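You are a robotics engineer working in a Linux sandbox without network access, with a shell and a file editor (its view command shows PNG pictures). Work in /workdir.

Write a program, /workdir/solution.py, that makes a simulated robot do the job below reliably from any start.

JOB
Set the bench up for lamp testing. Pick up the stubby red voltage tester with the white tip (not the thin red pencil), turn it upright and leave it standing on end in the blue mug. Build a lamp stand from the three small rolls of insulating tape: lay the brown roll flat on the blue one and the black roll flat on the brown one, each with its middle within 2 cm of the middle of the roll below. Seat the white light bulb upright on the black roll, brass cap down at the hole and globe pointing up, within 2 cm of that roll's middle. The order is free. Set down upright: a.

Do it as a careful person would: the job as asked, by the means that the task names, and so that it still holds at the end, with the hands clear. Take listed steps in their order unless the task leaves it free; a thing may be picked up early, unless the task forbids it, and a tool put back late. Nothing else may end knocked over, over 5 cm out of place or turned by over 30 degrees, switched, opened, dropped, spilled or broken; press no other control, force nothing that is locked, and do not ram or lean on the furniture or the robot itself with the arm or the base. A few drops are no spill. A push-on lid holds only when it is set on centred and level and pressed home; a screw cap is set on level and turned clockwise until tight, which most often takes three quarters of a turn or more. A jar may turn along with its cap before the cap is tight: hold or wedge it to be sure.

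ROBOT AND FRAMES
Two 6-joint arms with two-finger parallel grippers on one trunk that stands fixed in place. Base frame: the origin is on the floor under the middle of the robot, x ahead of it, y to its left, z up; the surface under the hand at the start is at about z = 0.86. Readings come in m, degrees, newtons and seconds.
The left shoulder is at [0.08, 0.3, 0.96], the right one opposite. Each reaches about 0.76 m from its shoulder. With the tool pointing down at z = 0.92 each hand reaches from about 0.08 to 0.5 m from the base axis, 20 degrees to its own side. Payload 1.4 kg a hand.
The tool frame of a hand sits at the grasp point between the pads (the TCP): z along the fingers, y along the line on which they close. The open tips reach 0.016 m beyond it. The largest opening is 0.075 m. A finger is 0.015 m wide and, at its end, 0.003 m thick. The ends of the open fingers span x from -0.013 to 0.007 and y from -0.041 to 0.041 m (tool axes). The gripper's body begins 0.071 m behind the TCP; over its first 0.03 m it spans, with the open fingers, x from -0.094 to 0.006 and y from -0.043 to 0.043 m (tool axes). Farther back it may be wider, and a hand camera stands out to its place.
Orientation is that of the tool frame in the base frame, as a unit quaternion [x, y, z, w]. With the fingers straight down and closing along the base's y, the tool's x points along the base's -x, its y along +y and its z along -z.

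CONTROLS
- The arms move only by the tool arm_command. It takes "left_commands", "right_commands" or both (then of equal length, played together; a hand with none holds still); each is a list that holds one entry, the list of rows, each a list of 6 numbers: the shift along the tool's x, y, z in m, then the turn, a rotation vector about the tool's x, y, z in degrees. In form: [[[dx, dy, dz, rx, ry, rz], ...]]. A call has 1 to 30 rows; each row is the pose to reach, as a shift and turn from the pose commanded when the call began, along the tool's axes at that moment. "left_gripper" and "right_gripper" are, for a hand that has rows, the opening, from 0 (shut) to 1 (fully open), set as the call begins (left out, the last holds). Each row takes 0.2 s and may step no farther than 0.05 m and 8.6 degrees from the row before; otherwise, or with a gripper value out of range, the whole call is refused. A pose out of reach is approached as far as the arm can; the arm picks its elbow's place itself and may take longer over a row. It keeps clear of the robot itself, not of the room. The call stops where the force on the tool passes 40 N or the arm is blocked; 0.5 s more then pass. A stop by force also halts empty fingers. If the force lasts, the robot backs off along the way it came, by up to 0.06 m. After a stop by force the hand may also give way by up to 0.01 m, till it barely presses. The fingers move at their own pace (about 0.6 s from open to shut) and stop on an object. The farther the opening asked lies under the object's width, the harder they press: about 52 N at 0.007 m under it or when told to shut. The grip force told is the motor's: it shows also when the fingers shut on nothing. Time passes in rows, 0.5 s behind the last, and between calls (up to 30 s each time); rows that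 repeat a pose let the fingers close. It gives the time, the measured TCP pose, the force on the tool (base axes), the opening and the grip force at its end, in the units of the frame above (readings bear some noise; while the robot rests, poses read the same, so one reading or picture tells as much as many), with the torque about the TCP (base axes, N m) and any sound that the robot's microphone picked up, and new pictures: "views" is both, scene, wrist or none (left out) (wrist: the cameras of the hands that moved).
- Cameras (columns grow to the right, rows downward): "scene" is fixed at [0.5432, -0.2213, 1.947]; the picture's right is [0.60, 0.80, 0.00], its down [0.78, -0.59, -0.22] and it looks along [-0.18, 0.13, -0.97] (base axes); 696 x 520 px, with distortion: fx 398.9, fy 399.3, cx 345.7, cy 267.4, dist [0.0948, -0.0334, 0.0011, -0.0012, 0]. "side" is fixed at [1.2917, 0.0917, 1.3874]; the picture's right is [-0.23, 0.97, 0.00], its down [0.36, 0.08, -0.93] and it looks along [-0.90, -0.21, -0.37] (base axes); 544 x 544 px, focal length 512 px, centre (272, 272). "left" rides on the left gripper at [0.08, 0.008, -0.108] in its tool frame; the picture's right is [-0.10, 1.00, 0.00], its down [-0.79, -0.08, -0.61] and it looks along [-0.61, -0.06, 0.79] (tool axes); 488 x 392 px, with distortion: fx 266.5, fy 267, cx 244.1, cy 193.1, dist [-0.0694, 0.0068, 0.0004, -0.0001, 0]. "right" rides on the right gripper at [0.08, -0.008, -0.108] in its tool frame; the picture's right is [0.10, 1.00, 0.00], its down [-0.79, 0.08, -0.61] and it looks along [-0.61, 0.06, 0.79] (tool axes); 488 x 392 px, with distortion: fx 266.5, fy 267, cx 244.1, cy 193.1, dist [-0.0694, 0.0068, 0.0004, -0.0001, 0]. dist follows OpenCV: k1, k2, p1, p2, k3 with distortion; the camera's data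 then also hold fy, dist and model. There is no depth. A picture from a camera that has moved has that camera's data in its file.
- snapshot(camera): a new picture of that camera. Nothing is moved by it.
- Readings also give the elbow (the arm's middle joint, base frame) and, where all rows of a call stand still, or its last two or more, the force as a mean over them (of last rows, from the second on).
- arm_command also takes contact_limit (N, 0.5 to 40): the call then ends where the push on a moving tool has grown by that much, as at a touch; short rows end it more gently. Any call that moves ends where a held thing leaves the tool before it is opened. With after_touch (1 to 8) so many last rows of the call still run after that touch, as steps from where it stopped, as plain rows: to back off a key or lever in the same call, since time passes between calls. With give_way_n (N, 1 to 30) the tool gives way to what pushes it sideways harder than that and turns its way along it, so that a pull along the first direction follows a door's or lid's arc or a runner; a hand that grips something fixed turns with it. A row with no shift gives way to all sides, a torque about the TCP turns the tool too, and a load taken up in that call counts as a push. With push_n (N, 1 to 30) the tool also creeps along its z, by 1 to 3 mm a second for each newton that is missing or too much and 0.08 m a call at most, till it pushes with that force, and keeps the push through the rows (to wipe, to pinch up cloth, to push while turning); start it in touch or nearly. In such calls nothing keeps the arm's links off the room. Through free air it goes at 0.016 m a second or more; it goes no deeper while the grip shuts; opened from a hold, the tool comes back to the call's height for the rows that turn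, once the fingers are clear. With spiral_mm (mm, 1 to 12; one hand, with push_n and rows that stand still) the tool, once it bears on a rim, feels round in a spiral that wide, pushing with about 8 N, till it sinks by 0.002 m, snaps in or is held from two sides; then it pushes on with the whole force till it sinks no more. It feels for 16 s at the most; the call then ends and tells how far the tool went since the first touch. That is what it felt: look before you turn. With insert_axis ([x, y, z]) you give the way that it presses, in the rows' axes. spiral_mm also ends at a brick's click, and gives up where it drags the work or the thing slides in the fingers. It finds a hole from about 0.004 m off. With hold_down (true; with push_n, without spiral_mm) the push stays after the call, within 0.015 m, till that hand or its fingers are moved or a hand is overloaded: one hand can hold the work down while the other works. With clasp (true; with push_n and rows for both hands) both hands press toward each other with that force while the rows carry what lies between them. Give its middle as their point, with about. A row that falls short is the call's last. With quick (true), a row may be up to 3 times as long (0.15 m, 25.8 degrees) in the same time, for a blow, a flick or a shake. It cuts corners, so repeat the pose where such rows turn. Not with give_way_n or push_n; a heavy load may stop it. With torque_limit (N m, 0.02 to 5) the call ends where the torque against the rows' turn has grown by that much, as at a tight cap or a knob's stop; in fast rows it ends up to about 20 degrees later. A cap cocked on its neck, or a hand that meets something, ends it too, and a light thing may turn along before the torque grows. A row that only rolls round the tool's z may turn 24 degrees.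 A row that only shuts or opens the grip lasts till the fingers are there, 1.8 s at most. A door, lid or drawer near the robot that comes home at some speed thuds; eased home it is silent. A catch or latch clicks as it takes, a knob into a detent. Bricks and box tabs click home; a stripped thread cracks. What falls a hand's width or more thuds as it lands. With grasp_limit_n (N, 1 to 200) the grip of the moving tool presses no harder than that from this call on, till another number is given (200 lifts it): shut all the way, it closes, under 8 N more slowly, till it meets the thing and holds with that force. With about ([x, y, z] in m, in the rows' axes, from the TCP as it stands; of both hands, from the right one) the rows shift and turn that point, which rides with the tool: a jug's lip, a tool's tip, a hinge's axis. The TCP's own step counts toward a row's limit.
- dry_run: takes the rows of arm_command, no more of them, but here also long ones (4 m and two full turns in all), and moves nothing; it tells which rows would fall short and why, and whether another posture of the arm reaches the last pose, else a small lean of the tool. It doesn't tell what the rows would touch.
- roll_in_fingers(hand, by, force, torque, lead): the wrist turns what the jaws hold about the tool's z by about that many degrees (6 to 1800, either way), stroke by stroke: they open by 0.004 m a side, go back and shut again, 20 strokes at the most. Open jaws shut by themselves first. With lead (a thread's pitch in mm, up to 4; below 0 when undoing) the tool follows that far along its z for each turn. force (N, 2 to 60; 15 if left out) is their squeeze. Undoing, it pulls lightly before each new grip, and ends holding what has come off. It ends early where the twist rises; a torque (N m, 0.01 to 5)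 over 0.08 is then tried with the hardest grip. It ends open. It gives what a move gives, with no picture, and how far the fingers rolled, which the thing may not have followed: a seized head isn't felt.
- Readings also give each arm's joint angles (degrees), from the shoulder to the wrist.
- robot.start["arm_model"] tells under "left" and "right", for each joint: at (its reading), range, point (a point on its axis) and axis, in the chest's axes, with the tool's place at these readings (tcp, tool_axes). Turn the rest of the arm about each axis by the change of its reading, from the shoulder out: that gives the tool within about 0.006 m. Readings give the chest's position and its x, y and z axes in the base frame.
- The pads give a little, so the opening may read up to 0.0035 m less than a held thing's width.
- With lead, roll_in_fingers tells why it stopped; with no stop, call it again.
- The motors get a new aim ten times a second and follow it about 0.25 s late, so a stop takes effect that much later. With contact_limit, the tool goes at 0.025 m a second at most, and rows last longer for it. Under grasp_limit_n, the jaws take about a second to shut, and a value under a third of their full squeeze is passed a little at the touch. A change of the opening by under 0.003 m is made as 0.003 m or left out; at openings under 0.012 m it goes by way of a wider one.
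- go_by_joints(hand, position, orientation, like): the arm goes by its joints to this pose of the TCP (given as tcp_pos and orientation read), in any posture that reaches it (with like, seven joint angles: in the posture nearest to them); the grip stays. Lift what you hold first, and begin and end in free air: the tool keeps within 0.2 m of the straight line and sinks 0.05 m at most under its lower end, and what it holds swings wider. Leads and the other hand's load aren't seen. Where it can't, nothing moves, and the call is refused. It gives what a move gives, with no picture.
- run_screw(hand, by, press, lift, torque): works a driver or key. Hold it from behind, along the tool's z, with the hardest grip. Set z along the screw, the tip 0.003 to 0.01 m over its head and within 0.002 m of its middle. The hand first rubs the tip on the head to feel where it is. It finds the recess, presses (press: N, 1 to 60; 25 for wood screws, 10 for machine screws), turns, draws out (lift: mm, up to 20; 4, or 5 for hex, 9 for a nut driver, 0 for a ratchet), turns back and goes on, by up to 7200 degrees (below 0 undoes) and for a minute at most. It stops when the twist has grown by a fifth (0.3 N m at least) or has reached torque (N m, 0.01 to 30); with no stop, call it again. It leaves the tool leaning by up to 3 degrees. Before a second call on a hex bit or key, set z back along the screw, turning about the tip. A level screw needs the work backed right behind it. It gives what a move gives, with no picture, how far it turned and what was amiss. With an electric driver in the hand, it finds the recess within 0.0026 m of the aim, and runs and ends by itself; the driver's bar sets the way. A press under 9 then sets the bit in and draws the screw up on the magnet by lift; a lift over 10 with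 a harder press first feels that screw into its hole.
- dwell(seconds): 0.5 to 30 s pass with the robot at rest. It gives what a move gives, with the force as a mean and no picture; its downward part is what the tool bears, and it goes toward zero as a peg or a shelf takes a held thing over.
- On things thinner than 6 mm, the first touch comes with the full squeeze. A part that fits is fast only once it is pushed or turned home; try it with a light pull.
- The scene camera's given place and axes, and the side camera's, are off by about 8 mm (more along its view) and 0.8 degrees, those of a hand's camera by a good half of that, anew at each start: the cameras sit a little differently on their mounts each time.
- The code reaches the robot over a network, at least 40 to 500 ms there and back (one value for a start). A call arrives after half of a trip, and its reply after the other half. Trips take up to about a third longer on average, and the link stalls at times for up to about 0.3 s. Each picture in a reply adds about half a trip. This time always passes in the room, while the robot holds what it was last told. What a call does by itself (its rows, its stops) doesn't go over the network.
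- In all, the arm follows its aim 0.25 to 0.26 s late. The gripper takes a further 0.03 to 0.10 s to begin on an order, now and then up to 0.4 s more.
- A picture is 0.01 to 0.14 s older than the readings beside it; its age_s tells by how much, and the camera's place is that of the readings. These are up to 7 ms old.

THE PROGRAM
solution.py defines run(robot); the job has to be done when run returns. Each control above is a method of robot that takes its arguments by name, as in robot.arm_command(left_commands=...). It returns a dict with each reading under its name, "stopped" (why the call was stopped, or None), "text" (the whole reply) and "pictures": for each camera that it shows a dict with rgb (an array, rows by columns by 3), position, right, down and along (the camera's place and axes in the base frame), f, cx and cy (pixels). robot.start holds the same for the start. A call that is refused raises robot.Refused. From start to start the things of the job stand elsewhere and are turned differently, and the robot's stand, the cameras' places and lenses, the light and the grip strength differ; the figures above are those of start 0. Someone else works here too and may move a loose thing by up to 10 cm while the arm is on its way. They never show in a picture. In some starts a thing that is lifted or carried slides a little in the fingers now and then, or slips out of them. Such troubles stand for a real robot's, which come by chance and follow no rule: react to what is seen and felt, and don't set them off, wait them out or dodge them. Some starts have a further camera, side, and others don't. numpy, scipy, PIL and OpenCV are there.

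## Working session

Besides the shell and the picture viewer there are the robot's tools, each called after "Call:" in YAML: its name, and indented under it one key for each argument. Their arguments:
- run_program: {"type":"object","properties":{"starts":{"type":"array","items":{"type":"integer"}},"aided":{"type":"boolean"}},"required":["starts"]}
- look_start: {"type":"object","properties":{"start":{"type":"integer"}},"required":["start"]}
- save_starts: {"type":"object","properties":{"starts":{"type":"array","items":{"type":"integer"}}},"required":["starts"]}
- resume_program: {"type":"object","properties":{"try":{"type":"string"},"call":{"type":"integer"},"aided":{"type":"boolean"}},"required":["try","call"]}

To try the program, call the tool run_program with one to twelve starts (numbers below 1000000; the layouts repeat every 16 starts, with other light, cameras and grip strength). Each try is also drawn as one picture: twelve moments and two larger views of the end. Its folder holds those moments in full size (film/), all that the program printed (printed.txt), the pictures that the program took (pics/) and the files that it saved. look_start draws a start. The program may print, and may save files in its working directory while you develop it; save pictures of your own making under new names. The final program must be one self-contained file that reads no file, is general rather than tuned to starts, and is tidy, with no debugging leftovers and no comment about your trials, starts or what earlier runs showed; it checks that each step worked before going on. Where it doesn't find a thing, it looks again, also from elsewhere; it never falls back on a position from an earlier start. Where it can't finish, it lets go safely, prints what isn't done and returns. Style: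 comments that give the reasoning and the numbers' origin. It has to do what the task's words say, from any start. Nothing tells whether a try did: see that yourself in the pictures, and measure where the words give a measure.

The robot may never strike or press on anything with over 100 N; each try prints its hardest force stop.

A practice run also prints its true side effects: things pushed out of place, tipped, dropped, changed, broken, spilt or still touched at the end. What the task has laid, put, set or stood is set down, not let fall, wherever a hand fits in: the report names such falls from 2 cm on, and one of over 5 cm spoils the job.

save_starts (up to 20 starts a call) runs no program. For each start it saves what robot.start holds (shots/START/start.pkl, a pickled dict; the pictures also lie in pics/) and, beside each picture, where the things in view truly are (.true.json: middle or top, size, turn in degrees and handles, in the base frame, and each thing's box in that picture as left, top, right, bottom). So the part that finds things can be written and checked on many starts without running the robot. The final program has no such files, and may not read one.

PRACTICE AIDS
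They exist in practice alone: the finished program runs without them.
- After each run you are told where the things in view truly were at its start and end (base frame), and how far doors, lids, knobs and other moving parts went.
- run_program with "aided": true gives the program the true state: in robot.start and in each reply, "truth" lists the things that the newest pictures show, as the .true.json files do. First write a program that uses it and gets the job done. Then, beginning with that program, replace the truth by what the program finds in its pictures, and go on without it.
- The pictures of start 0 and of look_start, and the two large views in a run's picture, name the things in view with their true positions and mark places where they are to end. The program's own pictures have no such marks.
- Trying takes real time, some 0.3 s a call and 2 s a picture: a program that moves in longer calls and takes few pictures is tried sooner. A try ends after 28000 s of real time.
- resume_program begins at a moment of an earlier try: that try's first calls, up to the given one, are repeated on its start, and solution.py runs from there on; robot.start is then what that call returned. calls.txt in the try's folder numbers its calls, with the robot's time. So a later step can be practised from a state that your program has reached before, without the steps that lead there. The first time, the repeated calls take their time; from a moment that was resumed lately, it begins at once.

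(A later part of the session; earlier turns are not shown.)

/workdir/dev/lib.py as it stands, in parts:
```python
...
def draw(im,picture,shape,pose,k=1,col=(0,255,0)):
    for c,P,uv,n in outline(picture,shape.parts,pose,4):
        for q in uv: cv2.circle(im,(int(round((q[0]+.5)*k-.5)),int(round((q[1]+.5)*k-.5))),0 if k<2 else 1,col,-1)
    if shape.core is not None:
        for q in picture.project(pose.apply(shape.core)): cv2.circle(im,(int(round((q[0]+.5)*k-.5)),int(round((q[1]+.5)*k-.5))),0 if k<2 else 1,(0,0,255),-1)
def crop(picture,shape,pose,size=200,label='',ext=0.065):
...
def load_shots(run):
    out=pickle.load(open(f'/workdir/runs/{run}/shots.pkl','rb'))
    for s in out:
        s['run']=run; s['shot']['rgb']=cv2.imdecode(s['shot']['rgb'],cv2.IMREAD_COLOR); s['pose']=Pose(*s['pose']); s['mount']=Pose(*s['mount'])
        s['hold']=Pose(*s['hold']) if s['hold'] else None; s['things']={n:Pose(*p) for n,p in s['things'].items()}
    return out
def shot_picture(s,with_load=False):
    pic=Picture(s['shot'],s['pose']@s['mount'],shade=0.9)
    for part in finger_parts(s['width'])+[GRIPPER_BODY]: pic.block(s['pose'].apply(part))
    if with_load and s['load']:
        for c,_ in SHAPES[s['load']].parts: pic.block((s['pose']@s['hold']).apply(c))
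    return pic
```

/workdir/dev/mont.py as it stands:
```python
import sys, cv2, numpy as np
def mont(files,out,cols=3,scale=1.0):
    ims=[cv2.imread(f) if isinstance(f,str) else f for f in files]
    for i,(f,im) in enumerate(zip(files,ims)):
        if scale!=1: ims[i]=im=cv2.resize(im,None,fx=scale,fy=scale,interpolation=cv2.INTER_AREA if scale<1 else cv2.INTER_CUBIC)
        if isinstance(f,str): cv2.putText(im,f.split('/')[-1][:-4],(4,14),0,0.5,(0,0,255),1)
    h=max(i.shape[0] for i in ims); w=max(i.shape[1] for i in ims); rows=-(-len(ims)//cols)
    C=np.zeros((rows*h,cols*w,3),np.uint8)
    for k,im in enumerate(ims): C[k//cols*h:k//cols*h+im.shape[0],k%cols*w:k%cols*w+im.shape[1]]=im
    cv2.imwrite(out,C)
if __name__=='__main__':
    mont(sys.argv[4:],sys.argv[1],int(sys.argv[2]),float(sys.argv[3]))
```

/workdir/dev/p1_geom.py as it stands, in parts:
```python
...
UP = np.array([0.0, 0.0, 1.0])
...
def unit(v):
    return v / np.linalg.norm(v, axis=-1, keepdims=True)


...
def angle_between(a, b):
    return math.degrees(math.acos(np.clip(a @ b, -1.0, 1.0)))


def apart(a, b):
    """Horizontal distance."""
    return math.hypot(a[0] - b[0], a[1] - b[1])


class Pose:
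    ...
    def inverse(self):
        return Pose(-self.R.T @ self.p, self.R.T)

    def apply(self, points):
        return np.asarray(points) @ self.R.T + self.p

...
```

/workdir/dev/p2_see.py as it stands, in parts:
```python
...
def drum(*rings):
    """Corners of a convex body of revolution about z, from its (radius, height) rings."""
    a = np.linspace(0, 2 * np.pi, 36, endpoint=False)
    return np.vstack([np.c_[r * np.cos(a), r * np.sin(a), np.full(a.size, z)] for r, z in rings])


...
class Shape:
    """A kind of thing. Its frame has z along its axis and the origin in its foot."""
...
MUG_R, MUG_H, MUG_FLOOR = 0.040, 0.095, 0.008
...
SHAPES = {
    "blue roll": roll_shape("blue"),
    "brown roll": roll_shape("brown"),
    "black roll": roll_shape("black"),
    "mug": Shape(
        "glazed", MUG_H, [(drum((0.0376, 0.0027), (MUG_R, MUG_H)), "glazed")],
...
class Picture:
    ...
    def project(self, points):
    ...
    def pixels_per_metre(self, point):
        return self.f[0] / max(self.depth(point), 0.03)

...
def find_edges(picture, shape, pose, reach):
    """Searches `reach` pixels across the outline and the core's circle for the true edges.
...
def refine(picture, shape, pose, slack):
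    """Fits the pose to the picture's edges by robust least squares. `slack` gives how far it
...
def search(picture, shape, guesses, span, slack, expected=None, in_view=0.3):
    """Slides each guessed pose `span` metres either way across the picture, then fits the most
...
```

View /workdir/v/a.png

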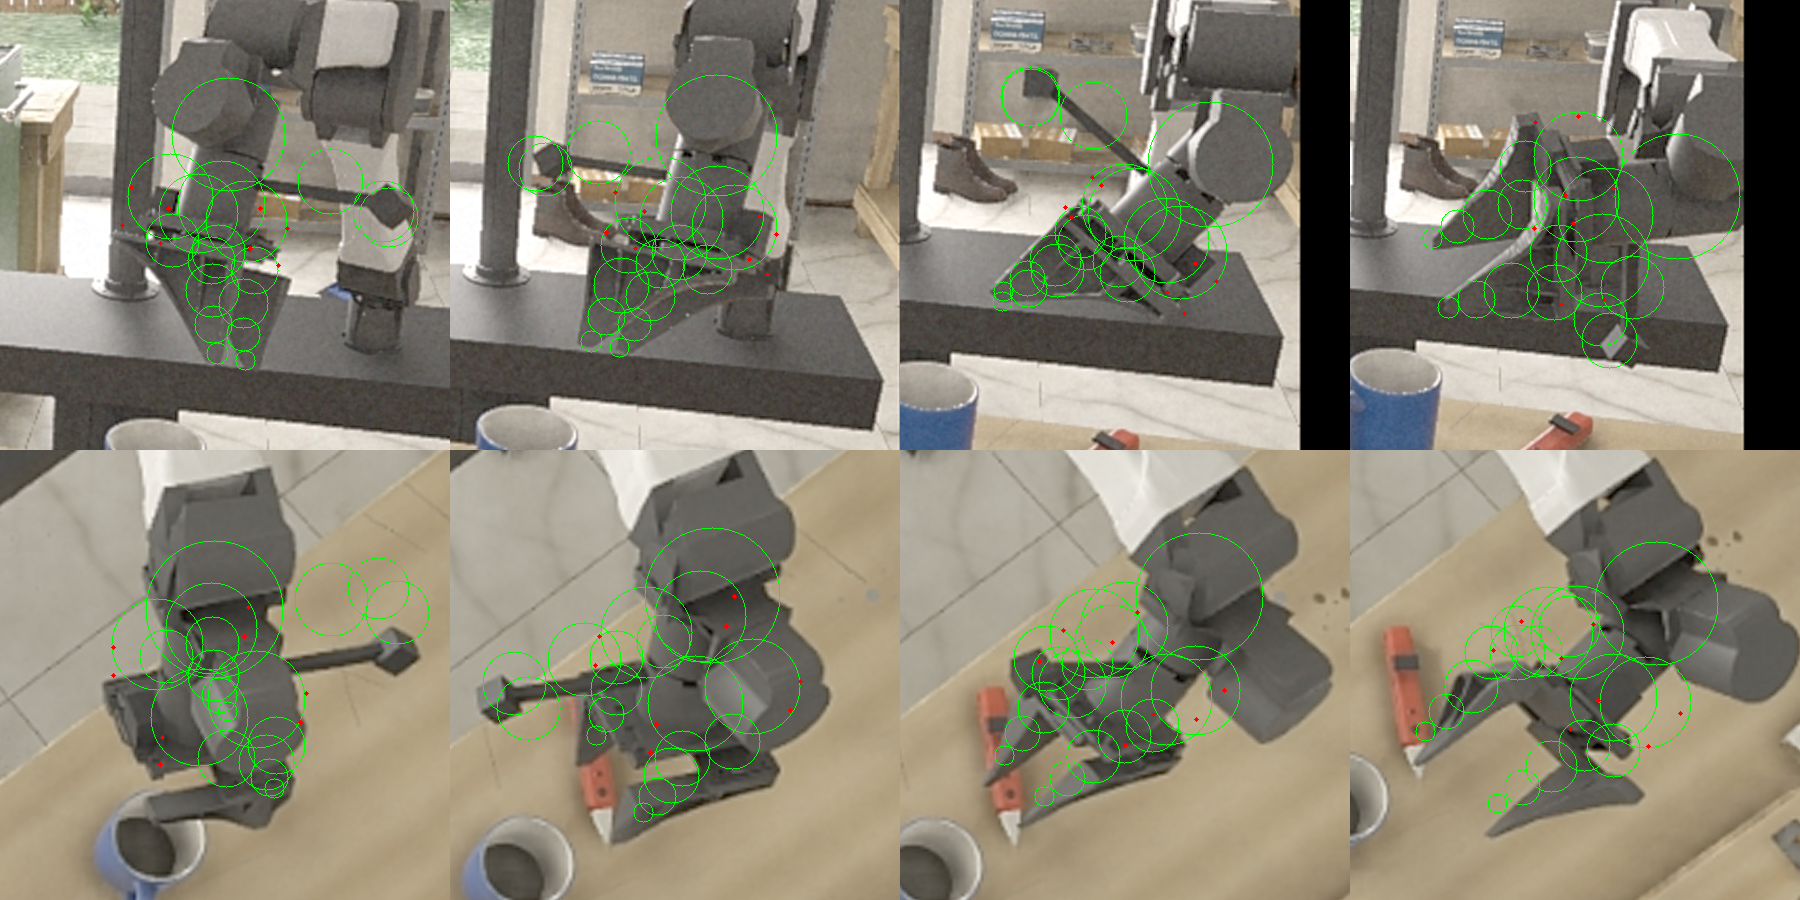

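```bash
cd /workdir; awk '/===== brown/{f=1} f' runs/012_start28/log.txt | grep -v "travel\|survey\|plan" | awk '/hold .* True/{h=$0} /release/{for(i=(NR-9);i<NR;i++) if(i in L) print L[i]; print; c=5; next} c>0{print; c--} {L[NR]=$0}' | cut -c1-190
```

```text
[63 119]       TRUTH roll of [0.63, -0.133, 0.903] yaw 22.0 tilt 1 [0.892, 0.913]
[65 122]       TRUTH roll of [0.639, -0.133, 0.91] yaw 22.0 tilt 0 [0.901, 0.92]
[66 123]       TRUTH roll of [0.636, -0.135, 0.902] yaw 22.0 tilt 1 [0.892, 0.912]
[66 123]   settle calls 3 miss [-0.7  1.3  5.5] rot [ 0.2 -0.7 -0.2] lag [ 1.7 -2.5  0. ] F [5.7, 2.2, -0.1]
[67 124] hold brown roll True pad in thing [ 2.7  0.3 15.5] lean 40.4 side 0.1 w 67.0
[67 124] look blue roll moved 1.1 at [ 645.  -134.5  860. ] rel [30.6 -2.2 42.9] shift [ 5.   1.3 -4.2] twist [-1.2  0.1  1. ] scores  blu:0.73 bla:0.00 mug:0.00 bul:0.00
[68 126]       TRUTH roll of [0.639, -0.139, 0.901] yaw 21.0 tilt 1 [0.891, 0.911]
[69 127]   settle calls 2 miss [ 0.9  0.8 -2.3] rot [ 0.2 -0.1 -0.1] lag [ 0.9 -0.2  0. ] F [-6.1, -1.5, -2.4]
[70 129]       TRUTH roll of [0.642, -0.138, 0.889] yaw 21.0 tilt 1 [0.879, 0.899]
[70 129]   release brown roll foot [ 648.1 -133.2  879.4] F [5.0, 0.6, 3.1]
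[71 131]   grip 0.075 -> 75.1 N 0.1 F [0.7, 0.0, 1.0]
[74 135] inspect brown roll off [ 5.3 -1.4 19. ] tilt 0.0 scores  bro:0.81 blu:0.59
[74 135] ===== black roll 
[77 141] look black roll moved 0.4 at [495.8 -71.1 860. ] rel [ 29.8   2.2 166.1] shift [ 7.1  0.9 -3.8] twist [-1.8  0.5  1. ] scores  bla:0.98 bro:0.84 mug:0.81
[80 147]   settle calls 2 miss [-0.6 -1.5  1.2] rot [ 0.3 -0.2 -0. ] lag [2.6 1.5 0. ] F [-6.0, -3.8, -1.2]
[95 168]       TRUTH roll of [0.643, -0.138, 0.925] yaw 178.0 tilt 2 [0.915, 0.936]
[95 168]   settle calls 3 miss [-0.7 -0.7  0.4] rot [ 0.  -0.2 -0.1] lag [ 4.  -0.4  0. ] F [-7.9, -1.5, -2.8]
[96 169] hold black roll True pad in thing [ 3.   1.7 13. ] lean 42.6 side -0.2 w 67.0
[96 169] look brown roll moved 0.2 at [ 650.3 -136.3  879. ] rel [36.6  0.6 40.9] shift [ 6.5  1.4 -4.3] twist [-1.8  0.4  1.1] scores  bro:0.68 mug:0.00 bul:0.00
[97 171]       TRUTH roll of [0.645, -0.139, 0.918] yaw 178.0 tilt 3 [0.906, 0.93]
[97 171]   settle calls 1 miss [-1.5 -0.3 -1.6] rot [ 0.2 -0.   0.1] lag [ 4.  -0.4  0. ] F [-6.6, -1.7, -1.8]
[98 172]       TRUTH roll of [0.637, -0.137, 0.87] yaw -116.0 tilt 0 [0.86, 0.879]
[98 172]       TRUTH roll of [0.649, -0.138, 0.908] yaw 178.0 tilt 2 [0.897, 0.919]
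[99 174]       TRUTH roll of [0.651, -0.137, 0.908] yaw 178.0 tilt 1 [0.897, 0.919]
[99 174]   release black roll foot [ 658.  -134.1  900.1] F [-0.2, 0.7, 2.5]
[100 175]   grip 0.075 -> 75.1 N 0.0 F [-0.4, -0.6, 1.1]
[103 180] inspect black roll off [ 8.3  0.4 19. ] [ 5.3 -1.8 19. ] tilt 0.0 scores  bla:0.79 bro:0.45 blu:0.16
[103 180] ===== bulb 
[106 185] look bulb moved 0.6 at [ 754.2 -325.   860. ] rel [ 22.3  -5.7 191.9] shift [ 4.   2.9 -4.5] twist [-1.6  0.5  1.1] scores  bul:0.95 bla:0.44
[109 190]   settle calls 2 miss [-0.6 -0.1 -3.7] rot [ 0.2  0.5 -0. ] lag [ 0.  -2.5  0. ] F [0.8, 0.3, 1.5]
[132 224]       TRUTH lamp ma [0.651, -0.139, 0.976] yaw 55.0 tilt 2 [0.928, 1.023]
[132 224]   settle calls 2 miss [ 1.4 -0.2  6. ] rot [ 0.4 -0.7 -0. ] lag [2.4 0.9 0. ] F [-5.3, -1.9, -1.0]
[133 225] hold bulb True pad in thing [-1.4 -0.2 62.6] lean 67.5 side -0.0 w 57.0
[133 225] look black roll moved None at [ 658.6 -135.9  898. ] rel [83.8 -0.6 48.8] shift [ 5.7 -0.1 -4.6] twist [-1.4  0.8  1.2] scores  bla:0.08
[135 227]       TRUTH lamp ma [0.652, -0.139, 0.964] yaw 55.0 tilt 1 [0.917, 1.011]
[136 228]       TRUTH lamp ma [0.651, -0.139, 0.966] yaw 55.0 tilt 1 [0.919, 1.013]
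[136 228]   settle calls 2 miss [ 0.3 -0.7  3.8] rot [ 0.5 -1.   0.2] lag [2.4 0.9 6.2] F [-0.4, -0.8, -3.0]
[137 230]       TRUTH lamp ma [0.652, -0.138, 0.964] yaw 55.0 tilt 2 [0.917, 1.012]
[138 231]       TRUTH lamp ma [0.654, -0.138, 0.964] yaw 55.0 tilt 2 [0.916, 1.012]
[138 231]   release bulb foot [ 660.5 -134.6  919.3] F [0.2, -0.2, 2.9]
[139 233]   grip 0.075 -> 74.7 N 0.1 F [-2.2, -1.2, 1.1]
[142 239] inspect bulb off [ 8.  -0.5 19. ] [ 8.3  0.4 19. ] [ 5.3 -1.8 19. ] tilt 0.0 scores  bul:0.81 bla:0.64 bro:0.00
[143 241]   grip 0.075 -> 75.1 N 0.0 F [-0.2, -0.2, -0.1]
[148 253] real 518 s cpu 26 s
```

```bash
cd /workdir; awk '/===== brown/{exit} {print}' runs/012_start26/log.txt | tail -42 | cut -c1-190
```

```text
[5 10] ===== tester 
[7 26]   travel left [ 413.7  330.3 1009.9] [   8.   -18.4 -114.1] spare 111 miss [1.8 1.3 1.2]
[8 26] survey 0.14 ['blu', 'bro', 'bla', 'mug', 'bul']  blu:0.86 bro:0.94 bla:0.90 gla:0.82 whi:0.90 red:0.00 WIDE-tes:0.00
[9 27] look tester moved 0.2 at [454.9 240.8 870. ] rel [ 50.6  -3.6 163. ] shift [-9.1 -4.6  0.8] twist [ 2.2 -1.  -0.1] scores  tes:0.75 bla:0.00
[9 27] plan tester ('left', 'cost 2.3', array([   4.7,  -14.3, -108.5]), 'stop', None)
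[10 31]   travel left [418.3 324.4 918.2] [   5.2  -14.1 -110.4] spare 138 miss [-1.3 -0.3 -3.7]
[12 33]   settle calls 2 miss [-0.3  0.1 -2. ] rot [-0.2  0.3  0.2] lag [-1.2 -0.5  0. ] F [4.3, 2.2, -0.3]
[13 34] look tester moved 0.1 at [454.7 240.8 870. ] rel [74.4  0.7 71. ] shift [-8.4 -5.4  0.8] twist [ 2.6 -1.  -0.1] scores  tes:0.62 blu:0.00 bla:0.00 mug:0.00
[14 35]   grip 0.04 -> 40.0 N 0.1 F [4.0, 1.5, 0.2]
[15 36]   settle calls 1 miss [ 0.4 -0.4 -0.4] rot [-0.3  0.  -0.2] lag [-1.2 -0.5  0. ] F [1.1, 0.0, -0.2]
[16 37] look tester moved 0.4 at [455.  241.4 870. ] rel [85.7 -0.6 54.8] shift [-8.5 -6.   1.8] twist [ 2.4 -1.3 -0.1] scores  tes:0.58 blu:0.00 bla:0.00 mug:0.00
[17 39]   settle calls 1 miss [-0.1 -0.3 -1.1] rot [-0.1  0.2  0.2] lag [-1.2 -0.5  0. ] F [0.4, -0.2, 2.0]
[18 40] look tester moved 0.3 at [454.8 241.2 870. ] rel [97.6  0.8 37.8] shift [-8.1 -5.7  1.9] twist [ 2.2 -1.2  0. ] scores  tes:0.53 blu:0.00 bla:0.00 mug:0.00
[19 41]   grip 0.0 -> 23.0 N 49.8 F [0.3, -1.0, 1.1]
[20 43]       TRUTH voltage [0.432, 0.318, 0.897] yaw 117.0 tilt 1 [0.887, 0.908]
[21 44] hold tester True pad in thing [  4.7   0.2 104.7] lean 74.2 side -0.3 w 23.0
[22 44] survey 0.14 ['blu', 'bro', 'bla', 'mug', 'bul']  blu:0.87 bro:0.94 bla:0.90 gla:0.82 whi:0.90
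[23 50]       TRUTH voltage [0.562, 0.188, 1.022] yaw 1.0 tilt 72 [0.947, 1.097]
[23 50]   travel left [ 563.2  184.  1058.3] [51.2  3.6 -0.9] spare 67 miss [ 3.6 -1.5  7.3]
[24 50] hold tester True pad in thing [  6.2   0.2 106.1] lean 68.0 side -0.2 w 23.0
[24 50] look mug moved 0.2 at [666.7  34.7 860. ] rel [  70.4 -130.9  235.1] shift [-9.8 -2.4 15.4] twist [-0.2 -0.7  0.2] scores  mug:0.67 blu:0.00 bla:0.00
[25 54]       TRUTH voltage [0.655, 0.043, 1.048] yaw 139.0 tilt 96 [0.972, 1.124]
[25 54]   travel left [ 641.    44.3 1090.2] [74.9  3.6 -1.2] spare 55 miss [ 0.3 -2.9  3.9]
[27 56]       TRUTH voltage [0.654, 0.04, 1.048] yaw 137.0 tilt 96 [0.972, 1.125]
[27 56]   settle calls 2 miss [ 1.1 -0.5  3.3] rot [-0.3 -0.8  0.2] lag [-0.9 -2.5  0. ] F [-1.3, 1.3, 1.4]
[28 56] hold tester False pad in thing [  6.2   0.2 106.1] lean 68.0 side -0.2 w 23.0
[29 56] survey 0.14 ['blu', 'bro', 'bla', 'bul']  blu:0.78 bro:0.94 bla:0.90 gla:0.00 WIDE-mug:0.16 whi:0.90
[30 58]   settle calls 1 miss [ 1.2 -0.4  3.5] rot [-0.3 -0.9  0.1] lag [-0.9 -2.5  0. ] F [-1.9, 0.8, -0.9]
[31 61]       TRUTH voltage [0.658, 0.037, 0.958] yaw 142.0 tilt 97 [0.882, 1.034]
[31 61]       TRUTH mug [0.677, 0.021, 0.907] yaw -78.0 tilt 0 [0.86, 0.955]
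[32 62]       TRUTH voltage [0.656, 0.042, 0.952] yaw 142.0 tilt 97 [0.876, 1.028]
[33 63]   settle calls 3 miss [ 0.1 -1.   2.6] rot [-0.1  0.2 -0.7] lag [-3.5 -2.   0. ] F [4.1, -0.2, -1.3]
[34 64] look mug moved 0.0 at [666.7  34.7 860. ] rel [119.1  -1.1  60.5] shift [-9.8 -2.4 15.4] twist [-0.2 -0.7  0.2] scores  mug:0.38
[35 65]   settle calls 1 miss [ 0.3 -0.9 -5.8] rot [ 0.1  0.4 -0.8] lag [-3.5 -2.   0. ] F [0.6, 1.3, 1.4]
[36 67]       TRUTH voltage [0.656, 0.041, 0.943] yaw 144.0 tilt 98 [0.867, 1.019]
[37 68]   release tester foot [667.7  34.3 876.4] F [0.6, 0.6, 3.0]
[38 69]       TRUTH voltage [0.669, 0.033, 0.942] yaw -18.0 tilt 89 [0.867, 1.017]
[38 69]   grip 0.048 -> 48.2 N 0.1 F [-0.7, 0.8, 3.0]
[41 81]   travel left [ 186.7  572.  1020. ] [15.  0. -0.] spare 121 miss [-1.  -2.  -1.8]
[42 81] update mug [-8.2  0.1 -1.2]
[42 81] survey None ['blu', 'bro', 'bla', 'mug', 'bul', 'tes']  blu:0.86 bro:0.94 bla:0.90 gla:0.86 whi:0.90 blu[556.8 -52.6 860. ] bro[ 435.6 -169.4  860. ] bla[419.4   3.5 860. ] mug[666.7
[42 81] plan brown roll ('right', 'cost 0.8', array([35. ,  0.5, -0.7]), 'stop', None)
```

```bash
cd /workdir; for s in 29 16 31; do echo == $s; grep -B7 "slipped" runs/012_start$s/log.txt | grep -v "settle\|survey" | cut -c1-200; done
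```

```text
== 29
[69 129]       TRUTH roll of [0.464, -0.407, 0.87] yaw 103.0 tilt 0 [0.86, 0.879]
[69 129]   grip 0.0 -> 67.0 N 21.7 F [-2.6, 0.0, -0.2]
[70 131]       TRUTH roll of [0.464, -0.407, 0.896] yaw 103.0 tilt 0 [0.886, 0.905]
[71 131] hold brown roll True pad in thing [-0.1 -0.1 13.6] lean 30.0 side 0.0 w 67.0
[73 134]       TRUTH roll of [0.514, -0.335, 0.869] yaw 111.0 tilt 0 [0.86, 0.879]
[73 134] STOPPED stopped in row 7 (right hand): the held thing left the tool; the commanded pose is now the measured one | 
[73 134] TROUBLE the brown roll slipped out of the fingers
--
[119 202]       TRUTH roll of [0.395, -0.086, 0.87] yaw 175.0 tilt 0 [0.86, 0.879]
[119 202]   grip 0.0 -> 66.2 N 20.1 F [-2.6, -0.7, -0.9]
[120 204]       TRUTH roll of [0.396, -0.085, 0.894] yaw 176.0 tilt 2 [0.883, 0.905]
[121 205] hold black roll True pad in thing [ 3.9  2.  18.2] lean 28.8 side 0.3 w 65.8
[123 208]       TRUTH roll of [0.399, -0.084, 0.869] yaw 167.0 tilt 0 [0.86, 0.879]
[123 208] STOPPED stopped in row 5 (right hand): the held thing left the tool; the commanded pose is now the measured one | 
[123 208] TROUBLE the black roll slipped out of the fingers
--
[135 233] look black roll moved 0.3 at [408.2 -71.2 860. ] rel [-3.4  0.8 38.5] shift [ 1.6 17.7  4.7] twist [ 2.3 -3.   1. ] scores  bla:0.86 bro:0.61 mug:0.77
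[137 235] look black roll moved 0.2 at [408.1 -71.  860. ] rel [ 3.8  0.1 20.6] shift [ 1.9 17.3  4.6] twist [ 2.3 -3.   1. ] scores  bla:0.78 bro:0.56 mug:0.63
[138 237]       TRUTH roll of [0.4, -0.083, 0.87] yaw 168.0 tilt 0 [0.86, 0.879]
[138 237]   grip 0.0 -> 67.0 N 26.5 F [-2.7, -2.3, -0.3]
[139 239]       TRUTH roll of [0.401, -0.088, 0.869] yaw 169.0 tilt 0 [0.86, 0.879]
[139 239] STOPPED stopped in row 5 (right hand): the held thing left the tool; the commanded pose is now the measured one | 
[139 239] TROUBLE the black roll slipped out of the fingers
== 16
[105 227]       TRUTH roll of [0.435, -0.218, 0.87] yaw -99.0 tilt 0 [0.86, 0.879]
[105 227]   grip 0.0 -> 67.0 N 24.4 F [-2.5, 0.2, 0.4]
[106 228]       TRUTH roll of [0.434, -0.219, 0.897] yaw -99.0 tilt 0 [0.887, 0.907]
[107 230] hold black roll True pad in thing [ 2.   0.3 13.6] lean 35.0 side 0.1 w 67.0
[109 234]       TRUTH roll of [0.532, -0.185, 0.869] yaw -104.0 tilt 0 [0.86, 0.879]
[109 234] STOPPED stopped in row 8 (right hand): the held thing left the tool; the commanded pose is now the measured one | 
[109 234] TROUBLE the black roll slipped out of the fingers
== 31
[153 278]       TRUTH roll of [0.392, -0.197, 0.87] yaw 74.0 tilt 0 [0.86, 0.879]
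[153 278]   grip 0.0 -> 66.4 N 24.4 F [-2.4, 0.2, 0.6]
[154 280]       TRUTH roll of [0.39, -0.198, 0.897] yaw 74.0 tilt 1 [0.887, 0.907]
[155 281] hold brown roll True pad in thing [-0.5 -0.4 14.1] lean 44.2 side -0.1 w 66.4
[157 284]       TRUTH roll of [0.443, -0.208, 0.869] yaw 78.0 tilt 0 [0.86, 0.879]
[157 284] STOPPED stopped in row 8 (right hand): the held thing left the tool; the commanded pose is now the measured one | 
[157 284] TROUBLE the brown roll slipped out of the fingers
--
[175 316] look brown roll moved 0.2 at [ 447.5 -201.2  860. ] rel [ 4.7  0.8 35.4] shift [-0.9  9.4  9.2] twist [ 0.3 -1.4  0. ] scores  bro:0.97 blu:0.90 bla:0.75 mug:0.32 bul:0.52
[178 319] look brown roll moved 0.2 at [ 447.7 -201.1  860. ] rel [ 8.8  0.3 18.4] shift [-1.4  9.5  9.1] twist [ 0.4 -1.3  0. ] scores  bro:0.81 blu:0.70 bla:0.85 mug:0.40 bul:0.46
[179 321]       TRUTH roll of [0.443, -0.208, 0.87] yaw 78.0 tilt 0 [0.86, 0.879]
[179 321]   grip 0.0 -> 67.1 N 25.2 F [1.1, 0.6, 0.8]
[180 323]       TRUTH roll of [0.434, -0.203, 0.869] yaw 86.0 tilt 0 [0.86, 0.879]
[180 323] STOPPED stopped in row 5 (right hand): the held thing left the tool; the commanded pose is now the measured one | 
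[180 323] TROUBLE the brown roll slipped out of the fingers
```

```bash
cd /workdir/dev; cat > t_mug.py <<'E'
import re,glob,sys,numpy as np,math
np.set_printoptions(precision=1,suppress=True)
for f in sorted(sum((glob.glob(f'/workdir/runs/{r}_start*/log.txt') for r in sys.argv[1:]),[])):
    mug=tes=None; bm=None; view=None; mug0=None; rows=[]
    for l in open(f):
        m=re.search(r'TRUTH (mug|voltage) \[(.*?)\] yaw (\S+) tilt (\S+) \[(.*?)\]',l)
        if m:
            c=np.array(eval(m[2])); yaw=math.radians(float(m[3])); d=np.array([math.cos(yaw),math.sin(yaw),0])
            if m[1]=='mug': mug=c-0.0185*d
            else:
                tes=c-0.0745*abs(math.cos(math.radians(float(m[4]))))*d; z=eval(m[5])[0]
                if float(m[4])>75 and mug is not None and np.linalg.norm((tes-mug)[:2])<0.04: rows.append((z,1000*(tes-mug)[:2],float(m[4])))
        m=re.search(r'look mug moved (\S+) .* rel \[(.*?)\].*mug:(\S+)',l)
        if m and view is None and m[1]!='None': view=(m[2],m[3])
        if 'release tester' in l and rows:
            print(f.split('/')[3],view,' | '.join(f'z{1000*(z-0.86):.0f} {e} t{t:.0f}' for z,e,t in rows[-5:])); rows=[]; view=None
E
python t_mug.py 008 011 012; grep "TRUTH mug" ../runs/012_start26/log.txt
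```

```text
011_start11 ('-112.3 -115.3  168.6', '0.80') z110 [-6.6 -4.2] t85 | z110 [-5.6 -4.2] t85 | z15 [-2.8  2.8] t80 | z13 [1.4 7.9] t77 | z7 [3.  6.9] t77
011_start14 ('  28.5 -129.6  223.5', '0.81') z117 [2.5 1. ] t98 | z16 [-0.8  1.2] t97 | z7 [-2.6  1.6] t97 | z7 [ 4.8 -1.3] t99 | z7 [ 5.8 -1.3] t99
011_start15 ('  87.3 -107.6  205.5', '0.76') z113 [-3.6 -4.3] t85 | z110 [-6.9 -2.4] t84 | z17 [-2.9 -4.6] t84 | z15 [ 1.4 -6. ] t85 | z7 [ 4.6 -6.3] t86
011_start3 ('  33.5 -109.6  256.4', '0.78') z105 [ 0.  -0.4] t98 | z13 [ 0.2 -1.9] t99 | z7 [ 0.  -2.4] t98 | z8 [-3.2  1. ] t96 | z12 [-3.1  0.3] t97
011_start6 ('  38.8 -114.1  221.7', '0.77') z129 [ 3.2 -2.7] t84 | z34 [ 1.2 -1.7] t84 | z24 [ 1.2 -1.5] t84 | z12 [ 1.2 -1.7] t84 | z7 [ 1.2 -0.7] t84
011_start9 (' 14.2  82.8 225.4', '0.77') z115 [ 2.3 -5.2] t83 | z115 [ 3.3 -5.2] t83 | z22 [ 4.4 -3.1] t83 | z7 [-2.   0.2] t82 | z10 [-3.3  2.6] t81
012_start16 (' 88.  -98.9 168.4', '0.81') z118 [6.4 1.3] t84 | z115 [6.5 0.2] t83 | z21 [10.4  0.3] t84 | z13 [ 3.9 -1.1] t83 | z7 [ 7.  -0.8] t84
012_start17 (' 94.4 -90.4 209.8', '0.85') z130 [-9.5 10.8] t82 | z37 [-10.5  11.8] t82 | z28 [-9.5 11.8] t82 | z15 [-9.5 11.8] t82 | z12 [-9.5 11.8] t82
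012_start18 ('  53.3 -118.5  199.6', '0.85') z22 [-3.9 -0.3] t100 | z18 [-6.9  1.5] t99 | z8 [-1.5  0.6] t99 | z7 [ 5.7 -1. ] t100 | z7 [ 9.9 -2.5] t101
012_start21 ('  53.  -114.1  226.5', '0.91') z111 [ 2.5 -0.4] t83 | z18 [-0.4 -0.3] t83 | z7 [-0.6 -1.6] t83 | z7 [ 0.3 -1.7] t83
012_start23 ('  79.9 -106.9  217.3', '0.84') z111 [-0.4 -4.5] t84 | z18 [ 0.6 -5.5] t84 | z9 [ 0.7 -2.2] t83 | z13 [ 2.8 -3. ] t83 | z7 [ 4.  -4.4] t84
012_start24 ('  44.9 -110.1  231.5', '0.87') z104 [ 5.4 -6.9] t84 | z15 [ 4.4 -4.9] t84 | z7 [ 1.6 -1.1] t83 | z9 [-2.6  1.4] t82 | z7 [-1.4 -0.1] t83
012_start26 ('  70.4 -130.9  235.1', '0.67') z112 [-20.2   0.5] t96 | z112 [-21.4  -2.7] t96 | z22 [-15.9  -6. ] t97 | z16 [-10.   -2.7] t97 | z7 [-8.8 -4.2] t98
012_start28 None z122 [-5.   2.2] t81 | z26 [-5.1  1. ] t81 | z25 [-5.1  0. ] t81 | z16 [-4.   0.2] t81 | z7 [-2.8 -0.4] t82
012_start29 ('  42.4 -107.5  253.8', '0.96') z112 [  9.2 -11.5] t86 | z118 [-0.8 -7.4] t82 | z25 [-0.8 -7.4] t82 | z13 [-0.8 -7.4] t82 | z7 [ 2.4 -9. ] t83
012_start31 ('100.6 -93.4 187.9', '0.84') z12 [-0.6 -6.1] t85 | z7 [ 3.6 -8.6] t86 | z7 [ 11.7 -11.1] t89 | z7 [ 13.9 -12.4] t89 | z101 [  8.4 -11.3] t88
012_start31 (' 92.3 -86.3 201.1', '0.80') z120 [ 0.5 -4.8] t85 | z24 [ 2.5 -5.9] t85 | z14 [ 1.1 -4.3] t84 | z7 [ 4.1 -3.6] t84 | z7 [ 6.4 -5.1] t85
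[0 0]       TRUTH mug [0.683, 0.019, 0.907] yaw -84.0 tilt 0 [0.86, 0.955]
[31 61]       TRUTH mug [0.677, 0.021, 0.907] yaw -78.0 tilt 0 [0.86, 0.955]
```

```bash
cd /workdir/dev; cat > t_mug2.py <<'E'
from lib import *
ims=[]
for run in sys.argv[1:]:
    for s in load_shots(run):
        if s['tag']=='look' and s['name']=='mug':
            pic=shot_picture(s,True); im=np.ascontiguousarray(s['shot']['rgb'][:,:,::-1]).copy()
            draw(im,pic,SHAPES['mug'],s['things']['mug'])
            if s['load']: draw(im,pic,SHAPES['tester'],s['pose']@s['hold'],col=(255,0,0))
            cv2.putText(im,f"{run[4:]} {s['n']}",(5,20),0,0.6,(0,0,255),2); ims.append(im)
ims=ims[:8]; ims+=[np.zeros_like(ims[0])]*(-len(ims)%4)
cv2.imwrite('/workdir/v/a.png',np.vstack([np.hstack(ims[i:i+4]) for i in range(0,len(ims),4)]))
E
python t_mug2.py 012_start26 012_start17 012_start21 012_start31; grep -B8 -A3 "look mug" ../runs/012_start17/log.txt | cut -c1-190 | head -24
```

```text
[18 41] look tester moved 0.3 at [420.9 178.4 870. ] rel [100.9   1.   10.8] shift [ 1.7 -9.4  0.6] twist [-1.  -2.2  0.3] scores  tes:0.61 blu:0.00 bla:0.00 mug:0.25
[19 43]   grip 0.0 -> 23.2 N 40.3 F [-0.4, 0.0, 0.2]
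[20 44]       TRUTH voltage [0.484, 0.215, 0.896] yaw 24.0 tilt 5 [0.882, 0.909]
[21 45] hold tester True pad in thing [  4.1   0.  105.2] lean 91.2 side -0.1 w 23.2
[22 45] survey 0.14 ['blu', 'bro', 'bla', 'mug', 'bul']  blu:0.84 bro:0.97 bla:0.82 gla:0.77 whi:0.99
[23 49]       TRUTH voltage [0.499, 0.212, 1.032] yaw -13.0 tilt 53 [0.966, 1.098]
[23 49]   travel left [ 515.9  198.8 1059.5] [54.2 -5.7  0.5] spare 117 miss [ 1.6 -0.8  0.8]
[24 50] hold tester True pad in thing [  4.2  -0.  105.2] lean 91.2 side -0.1 w 23.2
[24 50] look mug moved 1.3 at [591.2  62.8 860. ] rel [ 94.4 -90.4 209.8] shift [  3.  -16.8  -1.5] twist [-0.8 -1.6  0.1] scores  mug:0.85 bla:0.00
[25 53]       TRUTH voltage [0.589, 0.076, 1.059] yaw -29.0 tilt 83 [0.984, 1.135]
[25 53]   travel left [ 595.    60.5 1089.5] [84.2 -5.9  0.5] spare 130 miss [2.4 0.2 4.6]
[28 56]   settle calls 3 miss [ 1.9 -0.1  5.3] rot [-0.3 -1.1  0.1] lag [0. 0. 0.] F [0.4, 0.2, 0.4]
[29 57]       TRUTH voltage [0.589, 0.075, 1.058] yaw -29.0 tilt 83 [0.983, 1.134]
[29 57] hold tester True pad in thing [  5.7  -0.  104.5] lean 90.1 side 0.1 w 23.2
[30 57] survey 0.14 ['blu', 'bro', 'bla', 'mug', 'bul']  blu:0.83 bro:0.97 bla:0.81 gla:0.68 whi:0.99
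[31 59]       TRUTH voltage [0.587, 0.078, 1.053] yaw -29.0 tilt 81 [0.977, 1.129]
[32 60]       TRUTH voltage [0.588, 0.077, 1.066] yaw -30.0 tilt 82 [0.99, 1.141]
[32 60]   settle calls 2 miss [ 1.  -0.9 -2.5] rot [-0.3 -1.  -0.2] lag [0.  0.  9.9] F [-0.7, 0.4, -3.1]
[33 64]       TRUTH voltage [0.587, 0.078, 0.973] yaw -30.0 tilt 82 [0.897, 1.048]
[33 64]   settle calls 1 miss [ 1.8 -1.6 -5.9] rot [-0.3 -0.9 -0.3] lag [0.  0.  9.9] F [-0.2, -0.4, 0.8]
[34 65] look mug moved None at [591.2  62.8 860. ] rel [136.7  -0.4  18.4] shift [  3.  -16.8  -1.5] twist [-0.8 -1.6  0.1] scores  mug:0.26
[35 65] survey 0.14 ['blu', 'bro', 'bla', 'bul']  blu:0.83 bro:0.96 bla:0.80 gla:0.47 WIDE-mug:0.18 whi:0.99
[36 67]       TRUTH voltage [0.588, 0.078, 0.964] yaw -30.0 tilt 82 [0.888, 1.039]
[36 67]   settle calls 1 miss [ 1.2 -1.5 -6.8] rot [-0.3 -0.9 -0.3] lag [0.  0.  9.9] F [1.4, -0.5, 1.3]
```

View /workdir/v/a.png

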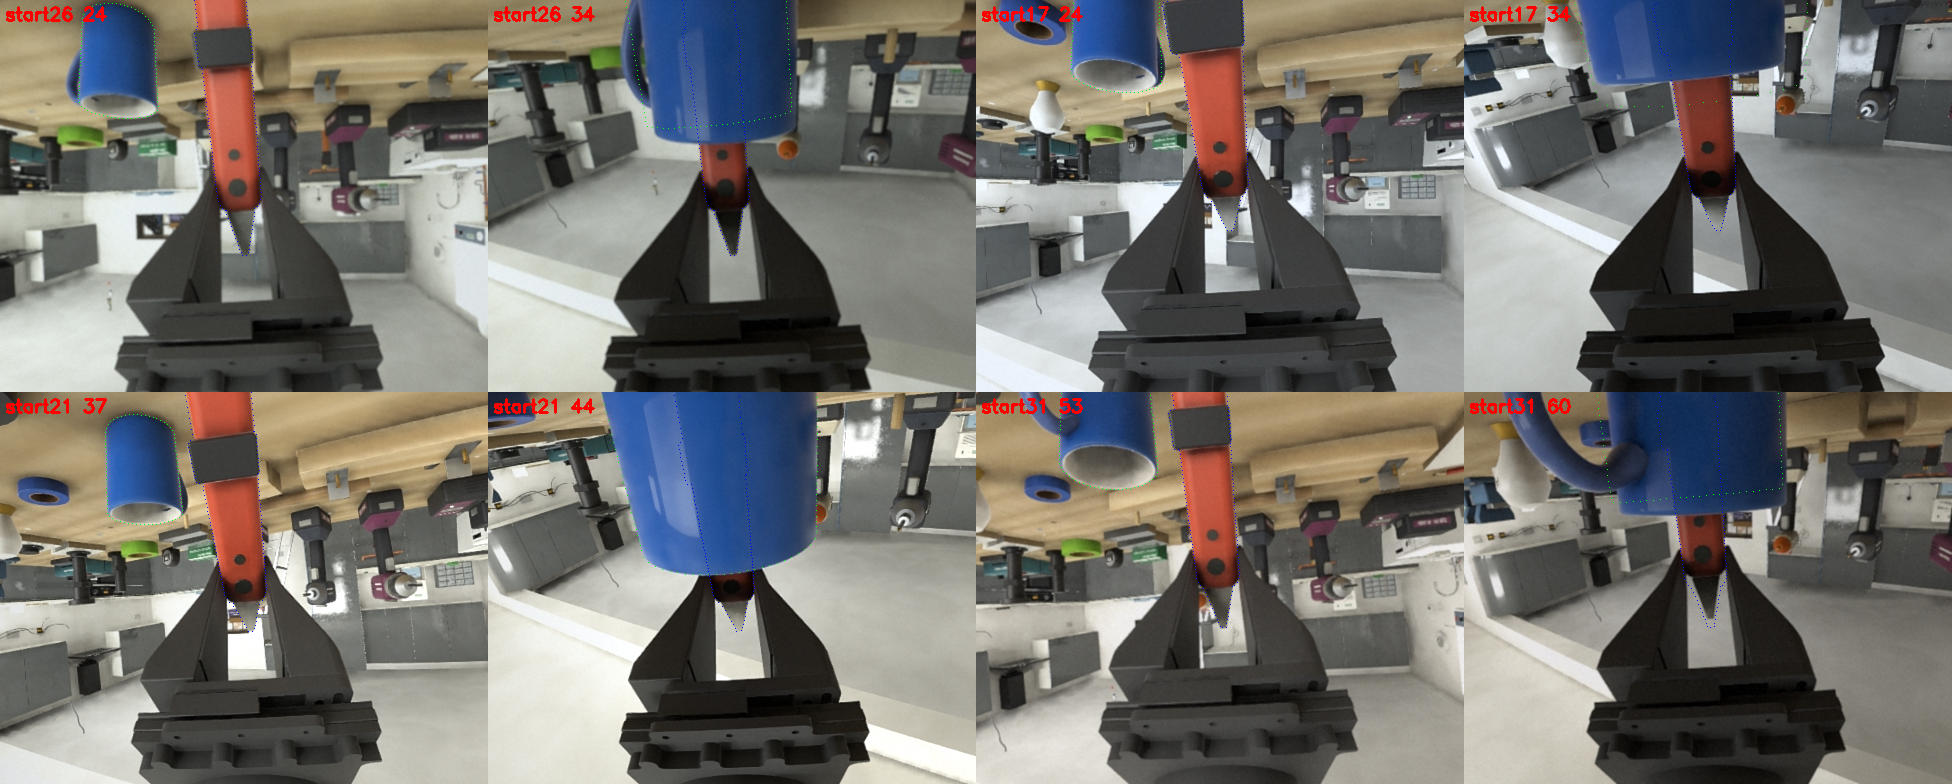

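```bash
cd /workdir/dev; cat > t_mug3.py <<'E'
from lib import *
ims=[]
for run in sorted(glob.glob('/workdir/runs/01[12]_start*')):
    for s in load_shots(run.split('/')[-1]):
        if s['tag']=='look' and s['name']=='mug' and s['pose'].p[2]>1.02 and apart(s['pose'].p,s['things']['mug'].p)>0.05:
            pic=shot_picture(s,True)
            ims.append(crop(pic,SHAPES['mug'],s['things']['mug'],320,f"{run[-7:]} {s['n']}",ext=0.08))
mont_=ims[:18]; mont_+=[np.zeros_like(ims[0])]*(-len(mont_)%6)
cv2.imwrite('/workdir/v/a.png',np.vstack([np.hstack(mont_[i:i+6]) for i in range(0,len(mont_),6)]))
E
python t_mug3.py
```

```text
(no output)
```

View /workdir/v/a.png

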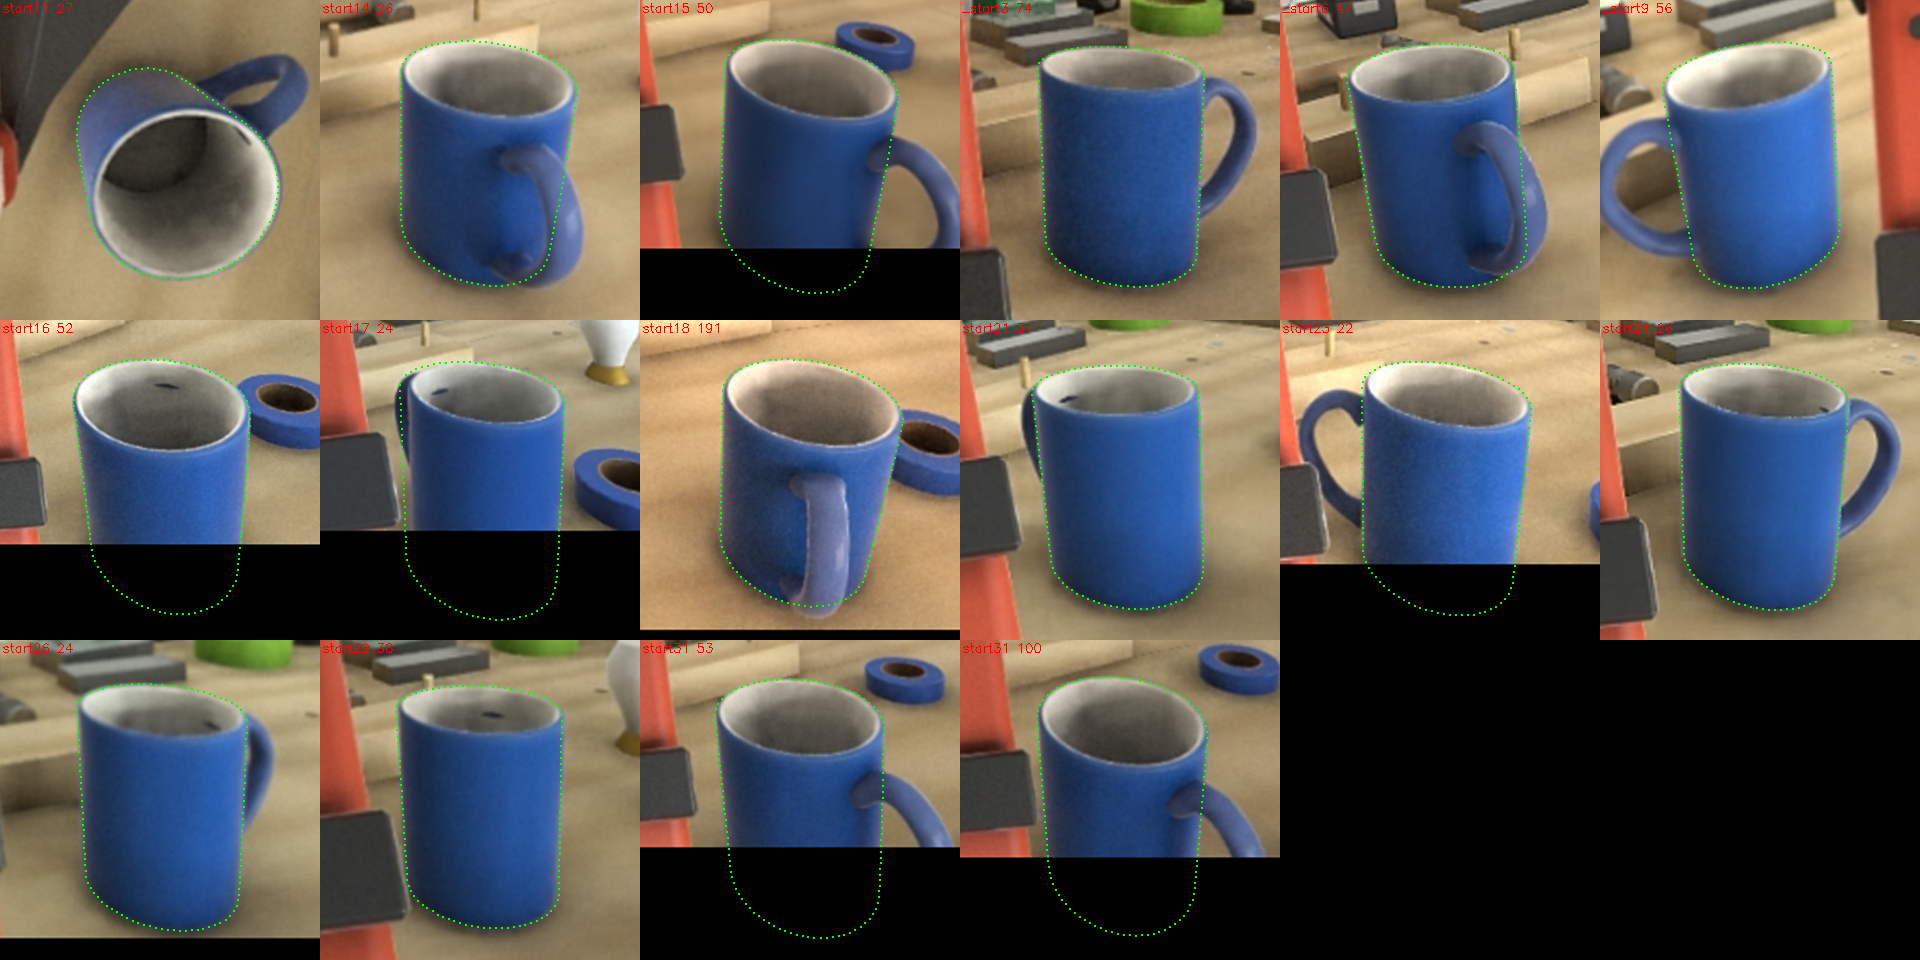

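```bash
cd /workdir/dev; cat > t_mug4.py <<'E'
from lib import *
import dataclasses
np.set_printoptions(precision=2)
cases=[]
for run in sorted(glob.glob('/workdir/runs/01[12]_start*')):
    for s in load_shots(run.split('/')[-1]):
        if s['tag']=='look' and s['name']=='mug' and s['pose'].p[2]>1.02 and apart(s['pose'].p,s['things']['mug'].p)>0.05:
            cases.append((run[-7:],s,shot_picture(s,True)))
base=SHAPES['mug']
for run,s,pic in cases:
    pose=refine(pic,base,s['things']['mug'],[0.02]*3+[3,3,0.01])
    only=Shape('mouth',MUG_H,[(drum((0.039,MUG_H)),'mouth')])
    P,n,e,w=find_edges(pic,only,pose,4)
    miss=((e-pic.project(P))*n).sum(1)/pic.pixels_per_metre(pose.p+MUG_H*UP)*1000
    loc=pose.inverse().apply(P); eye=pose.inverse().apply(pic.pose.p); c=unit(loc[:,:2])@unit(eye[:2])
    f=lambda m:np.median(miss[m&(w>0.3)]) if (m&(w>0.3)).any() else np.nan
    print(run,'near %.2f side %.2f far %.2f'%(f(c>0.6),f(abs(c)<0.25),f(c<-0.6)),'w %.2f'%w.mean(),'elev %.0f'%math.degrees(math.asin(unit(eye-MUG_H*UP)[2])),'d %.2f'%np.linalg.norm(eye),'tilt %.1f'%angle_between(pose.R[:,2],UP))
E
python t_mug4.py
```

```text
start11 near -0.18 side 0.94 far 0.60 w 1.00 elev 62 d 0.35 tilt 0.7
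start14 near -2.38 side 1.49 far 0.37 w 1.00 elev 27 d 0.36 tilt 0.3
start15 near -2.77 side -0.20 far 0.46 w 0.85 elev 29 d 0.34 tilt 0.9
_start3 near -2.96 side 0.74 far 0.21 w 1.00 elev 17 d 0.39 tilt 0.3
_start6 near -3.09 side -0.23 far 0.45 w 1.00 elev 22 d 0.36 tilt 1.4
_start9 near -0.41 side 0.13 far 0.23 w 1.00 elev 22 d 0.35 tilt 0.4
start16 near -2.04 side 0.95 far 0.53 w 0.98 elev 34 d 0.30 tilt 1.0
start17 near -2.96 side 0.93 far 0.38 w 0.70 elev 24 d 0.33 tilt 1.8
start18 near -2.59 side -0.32 far 0.53 w 0.87 elev 32 d 0.33 tilt 0.2
start21 near -3.54 side 1.51 far 0.16 w 1.00 elev 20 d 0.37 tilt 1.4
start23 near -2.30 side 1.08 far 0.45 w 1.00 elev 23 d 0.35 tilt 1.1
start24 near -3.86 side -0.10 far 0.15 w 0.89 elev 22 d 0.36 tilt 0.7
start26 near -3.55 side 0.48 far 0.18 w 0.81 elev 21 d 0.37 tilt 0.8
start29 near -3.48 side -0.03 far 0.08 w 1.00 elev 19 d 0.38 tilt 1.7
start31 near -2.50 side 0.81 far 0.53 w 0.83 elev 30 d 0.32 tilt 0.6
start31 near -2.51 side 1.01 far 0.56 w 0.81 elev 34 d 0.33 tilt 0.5
```

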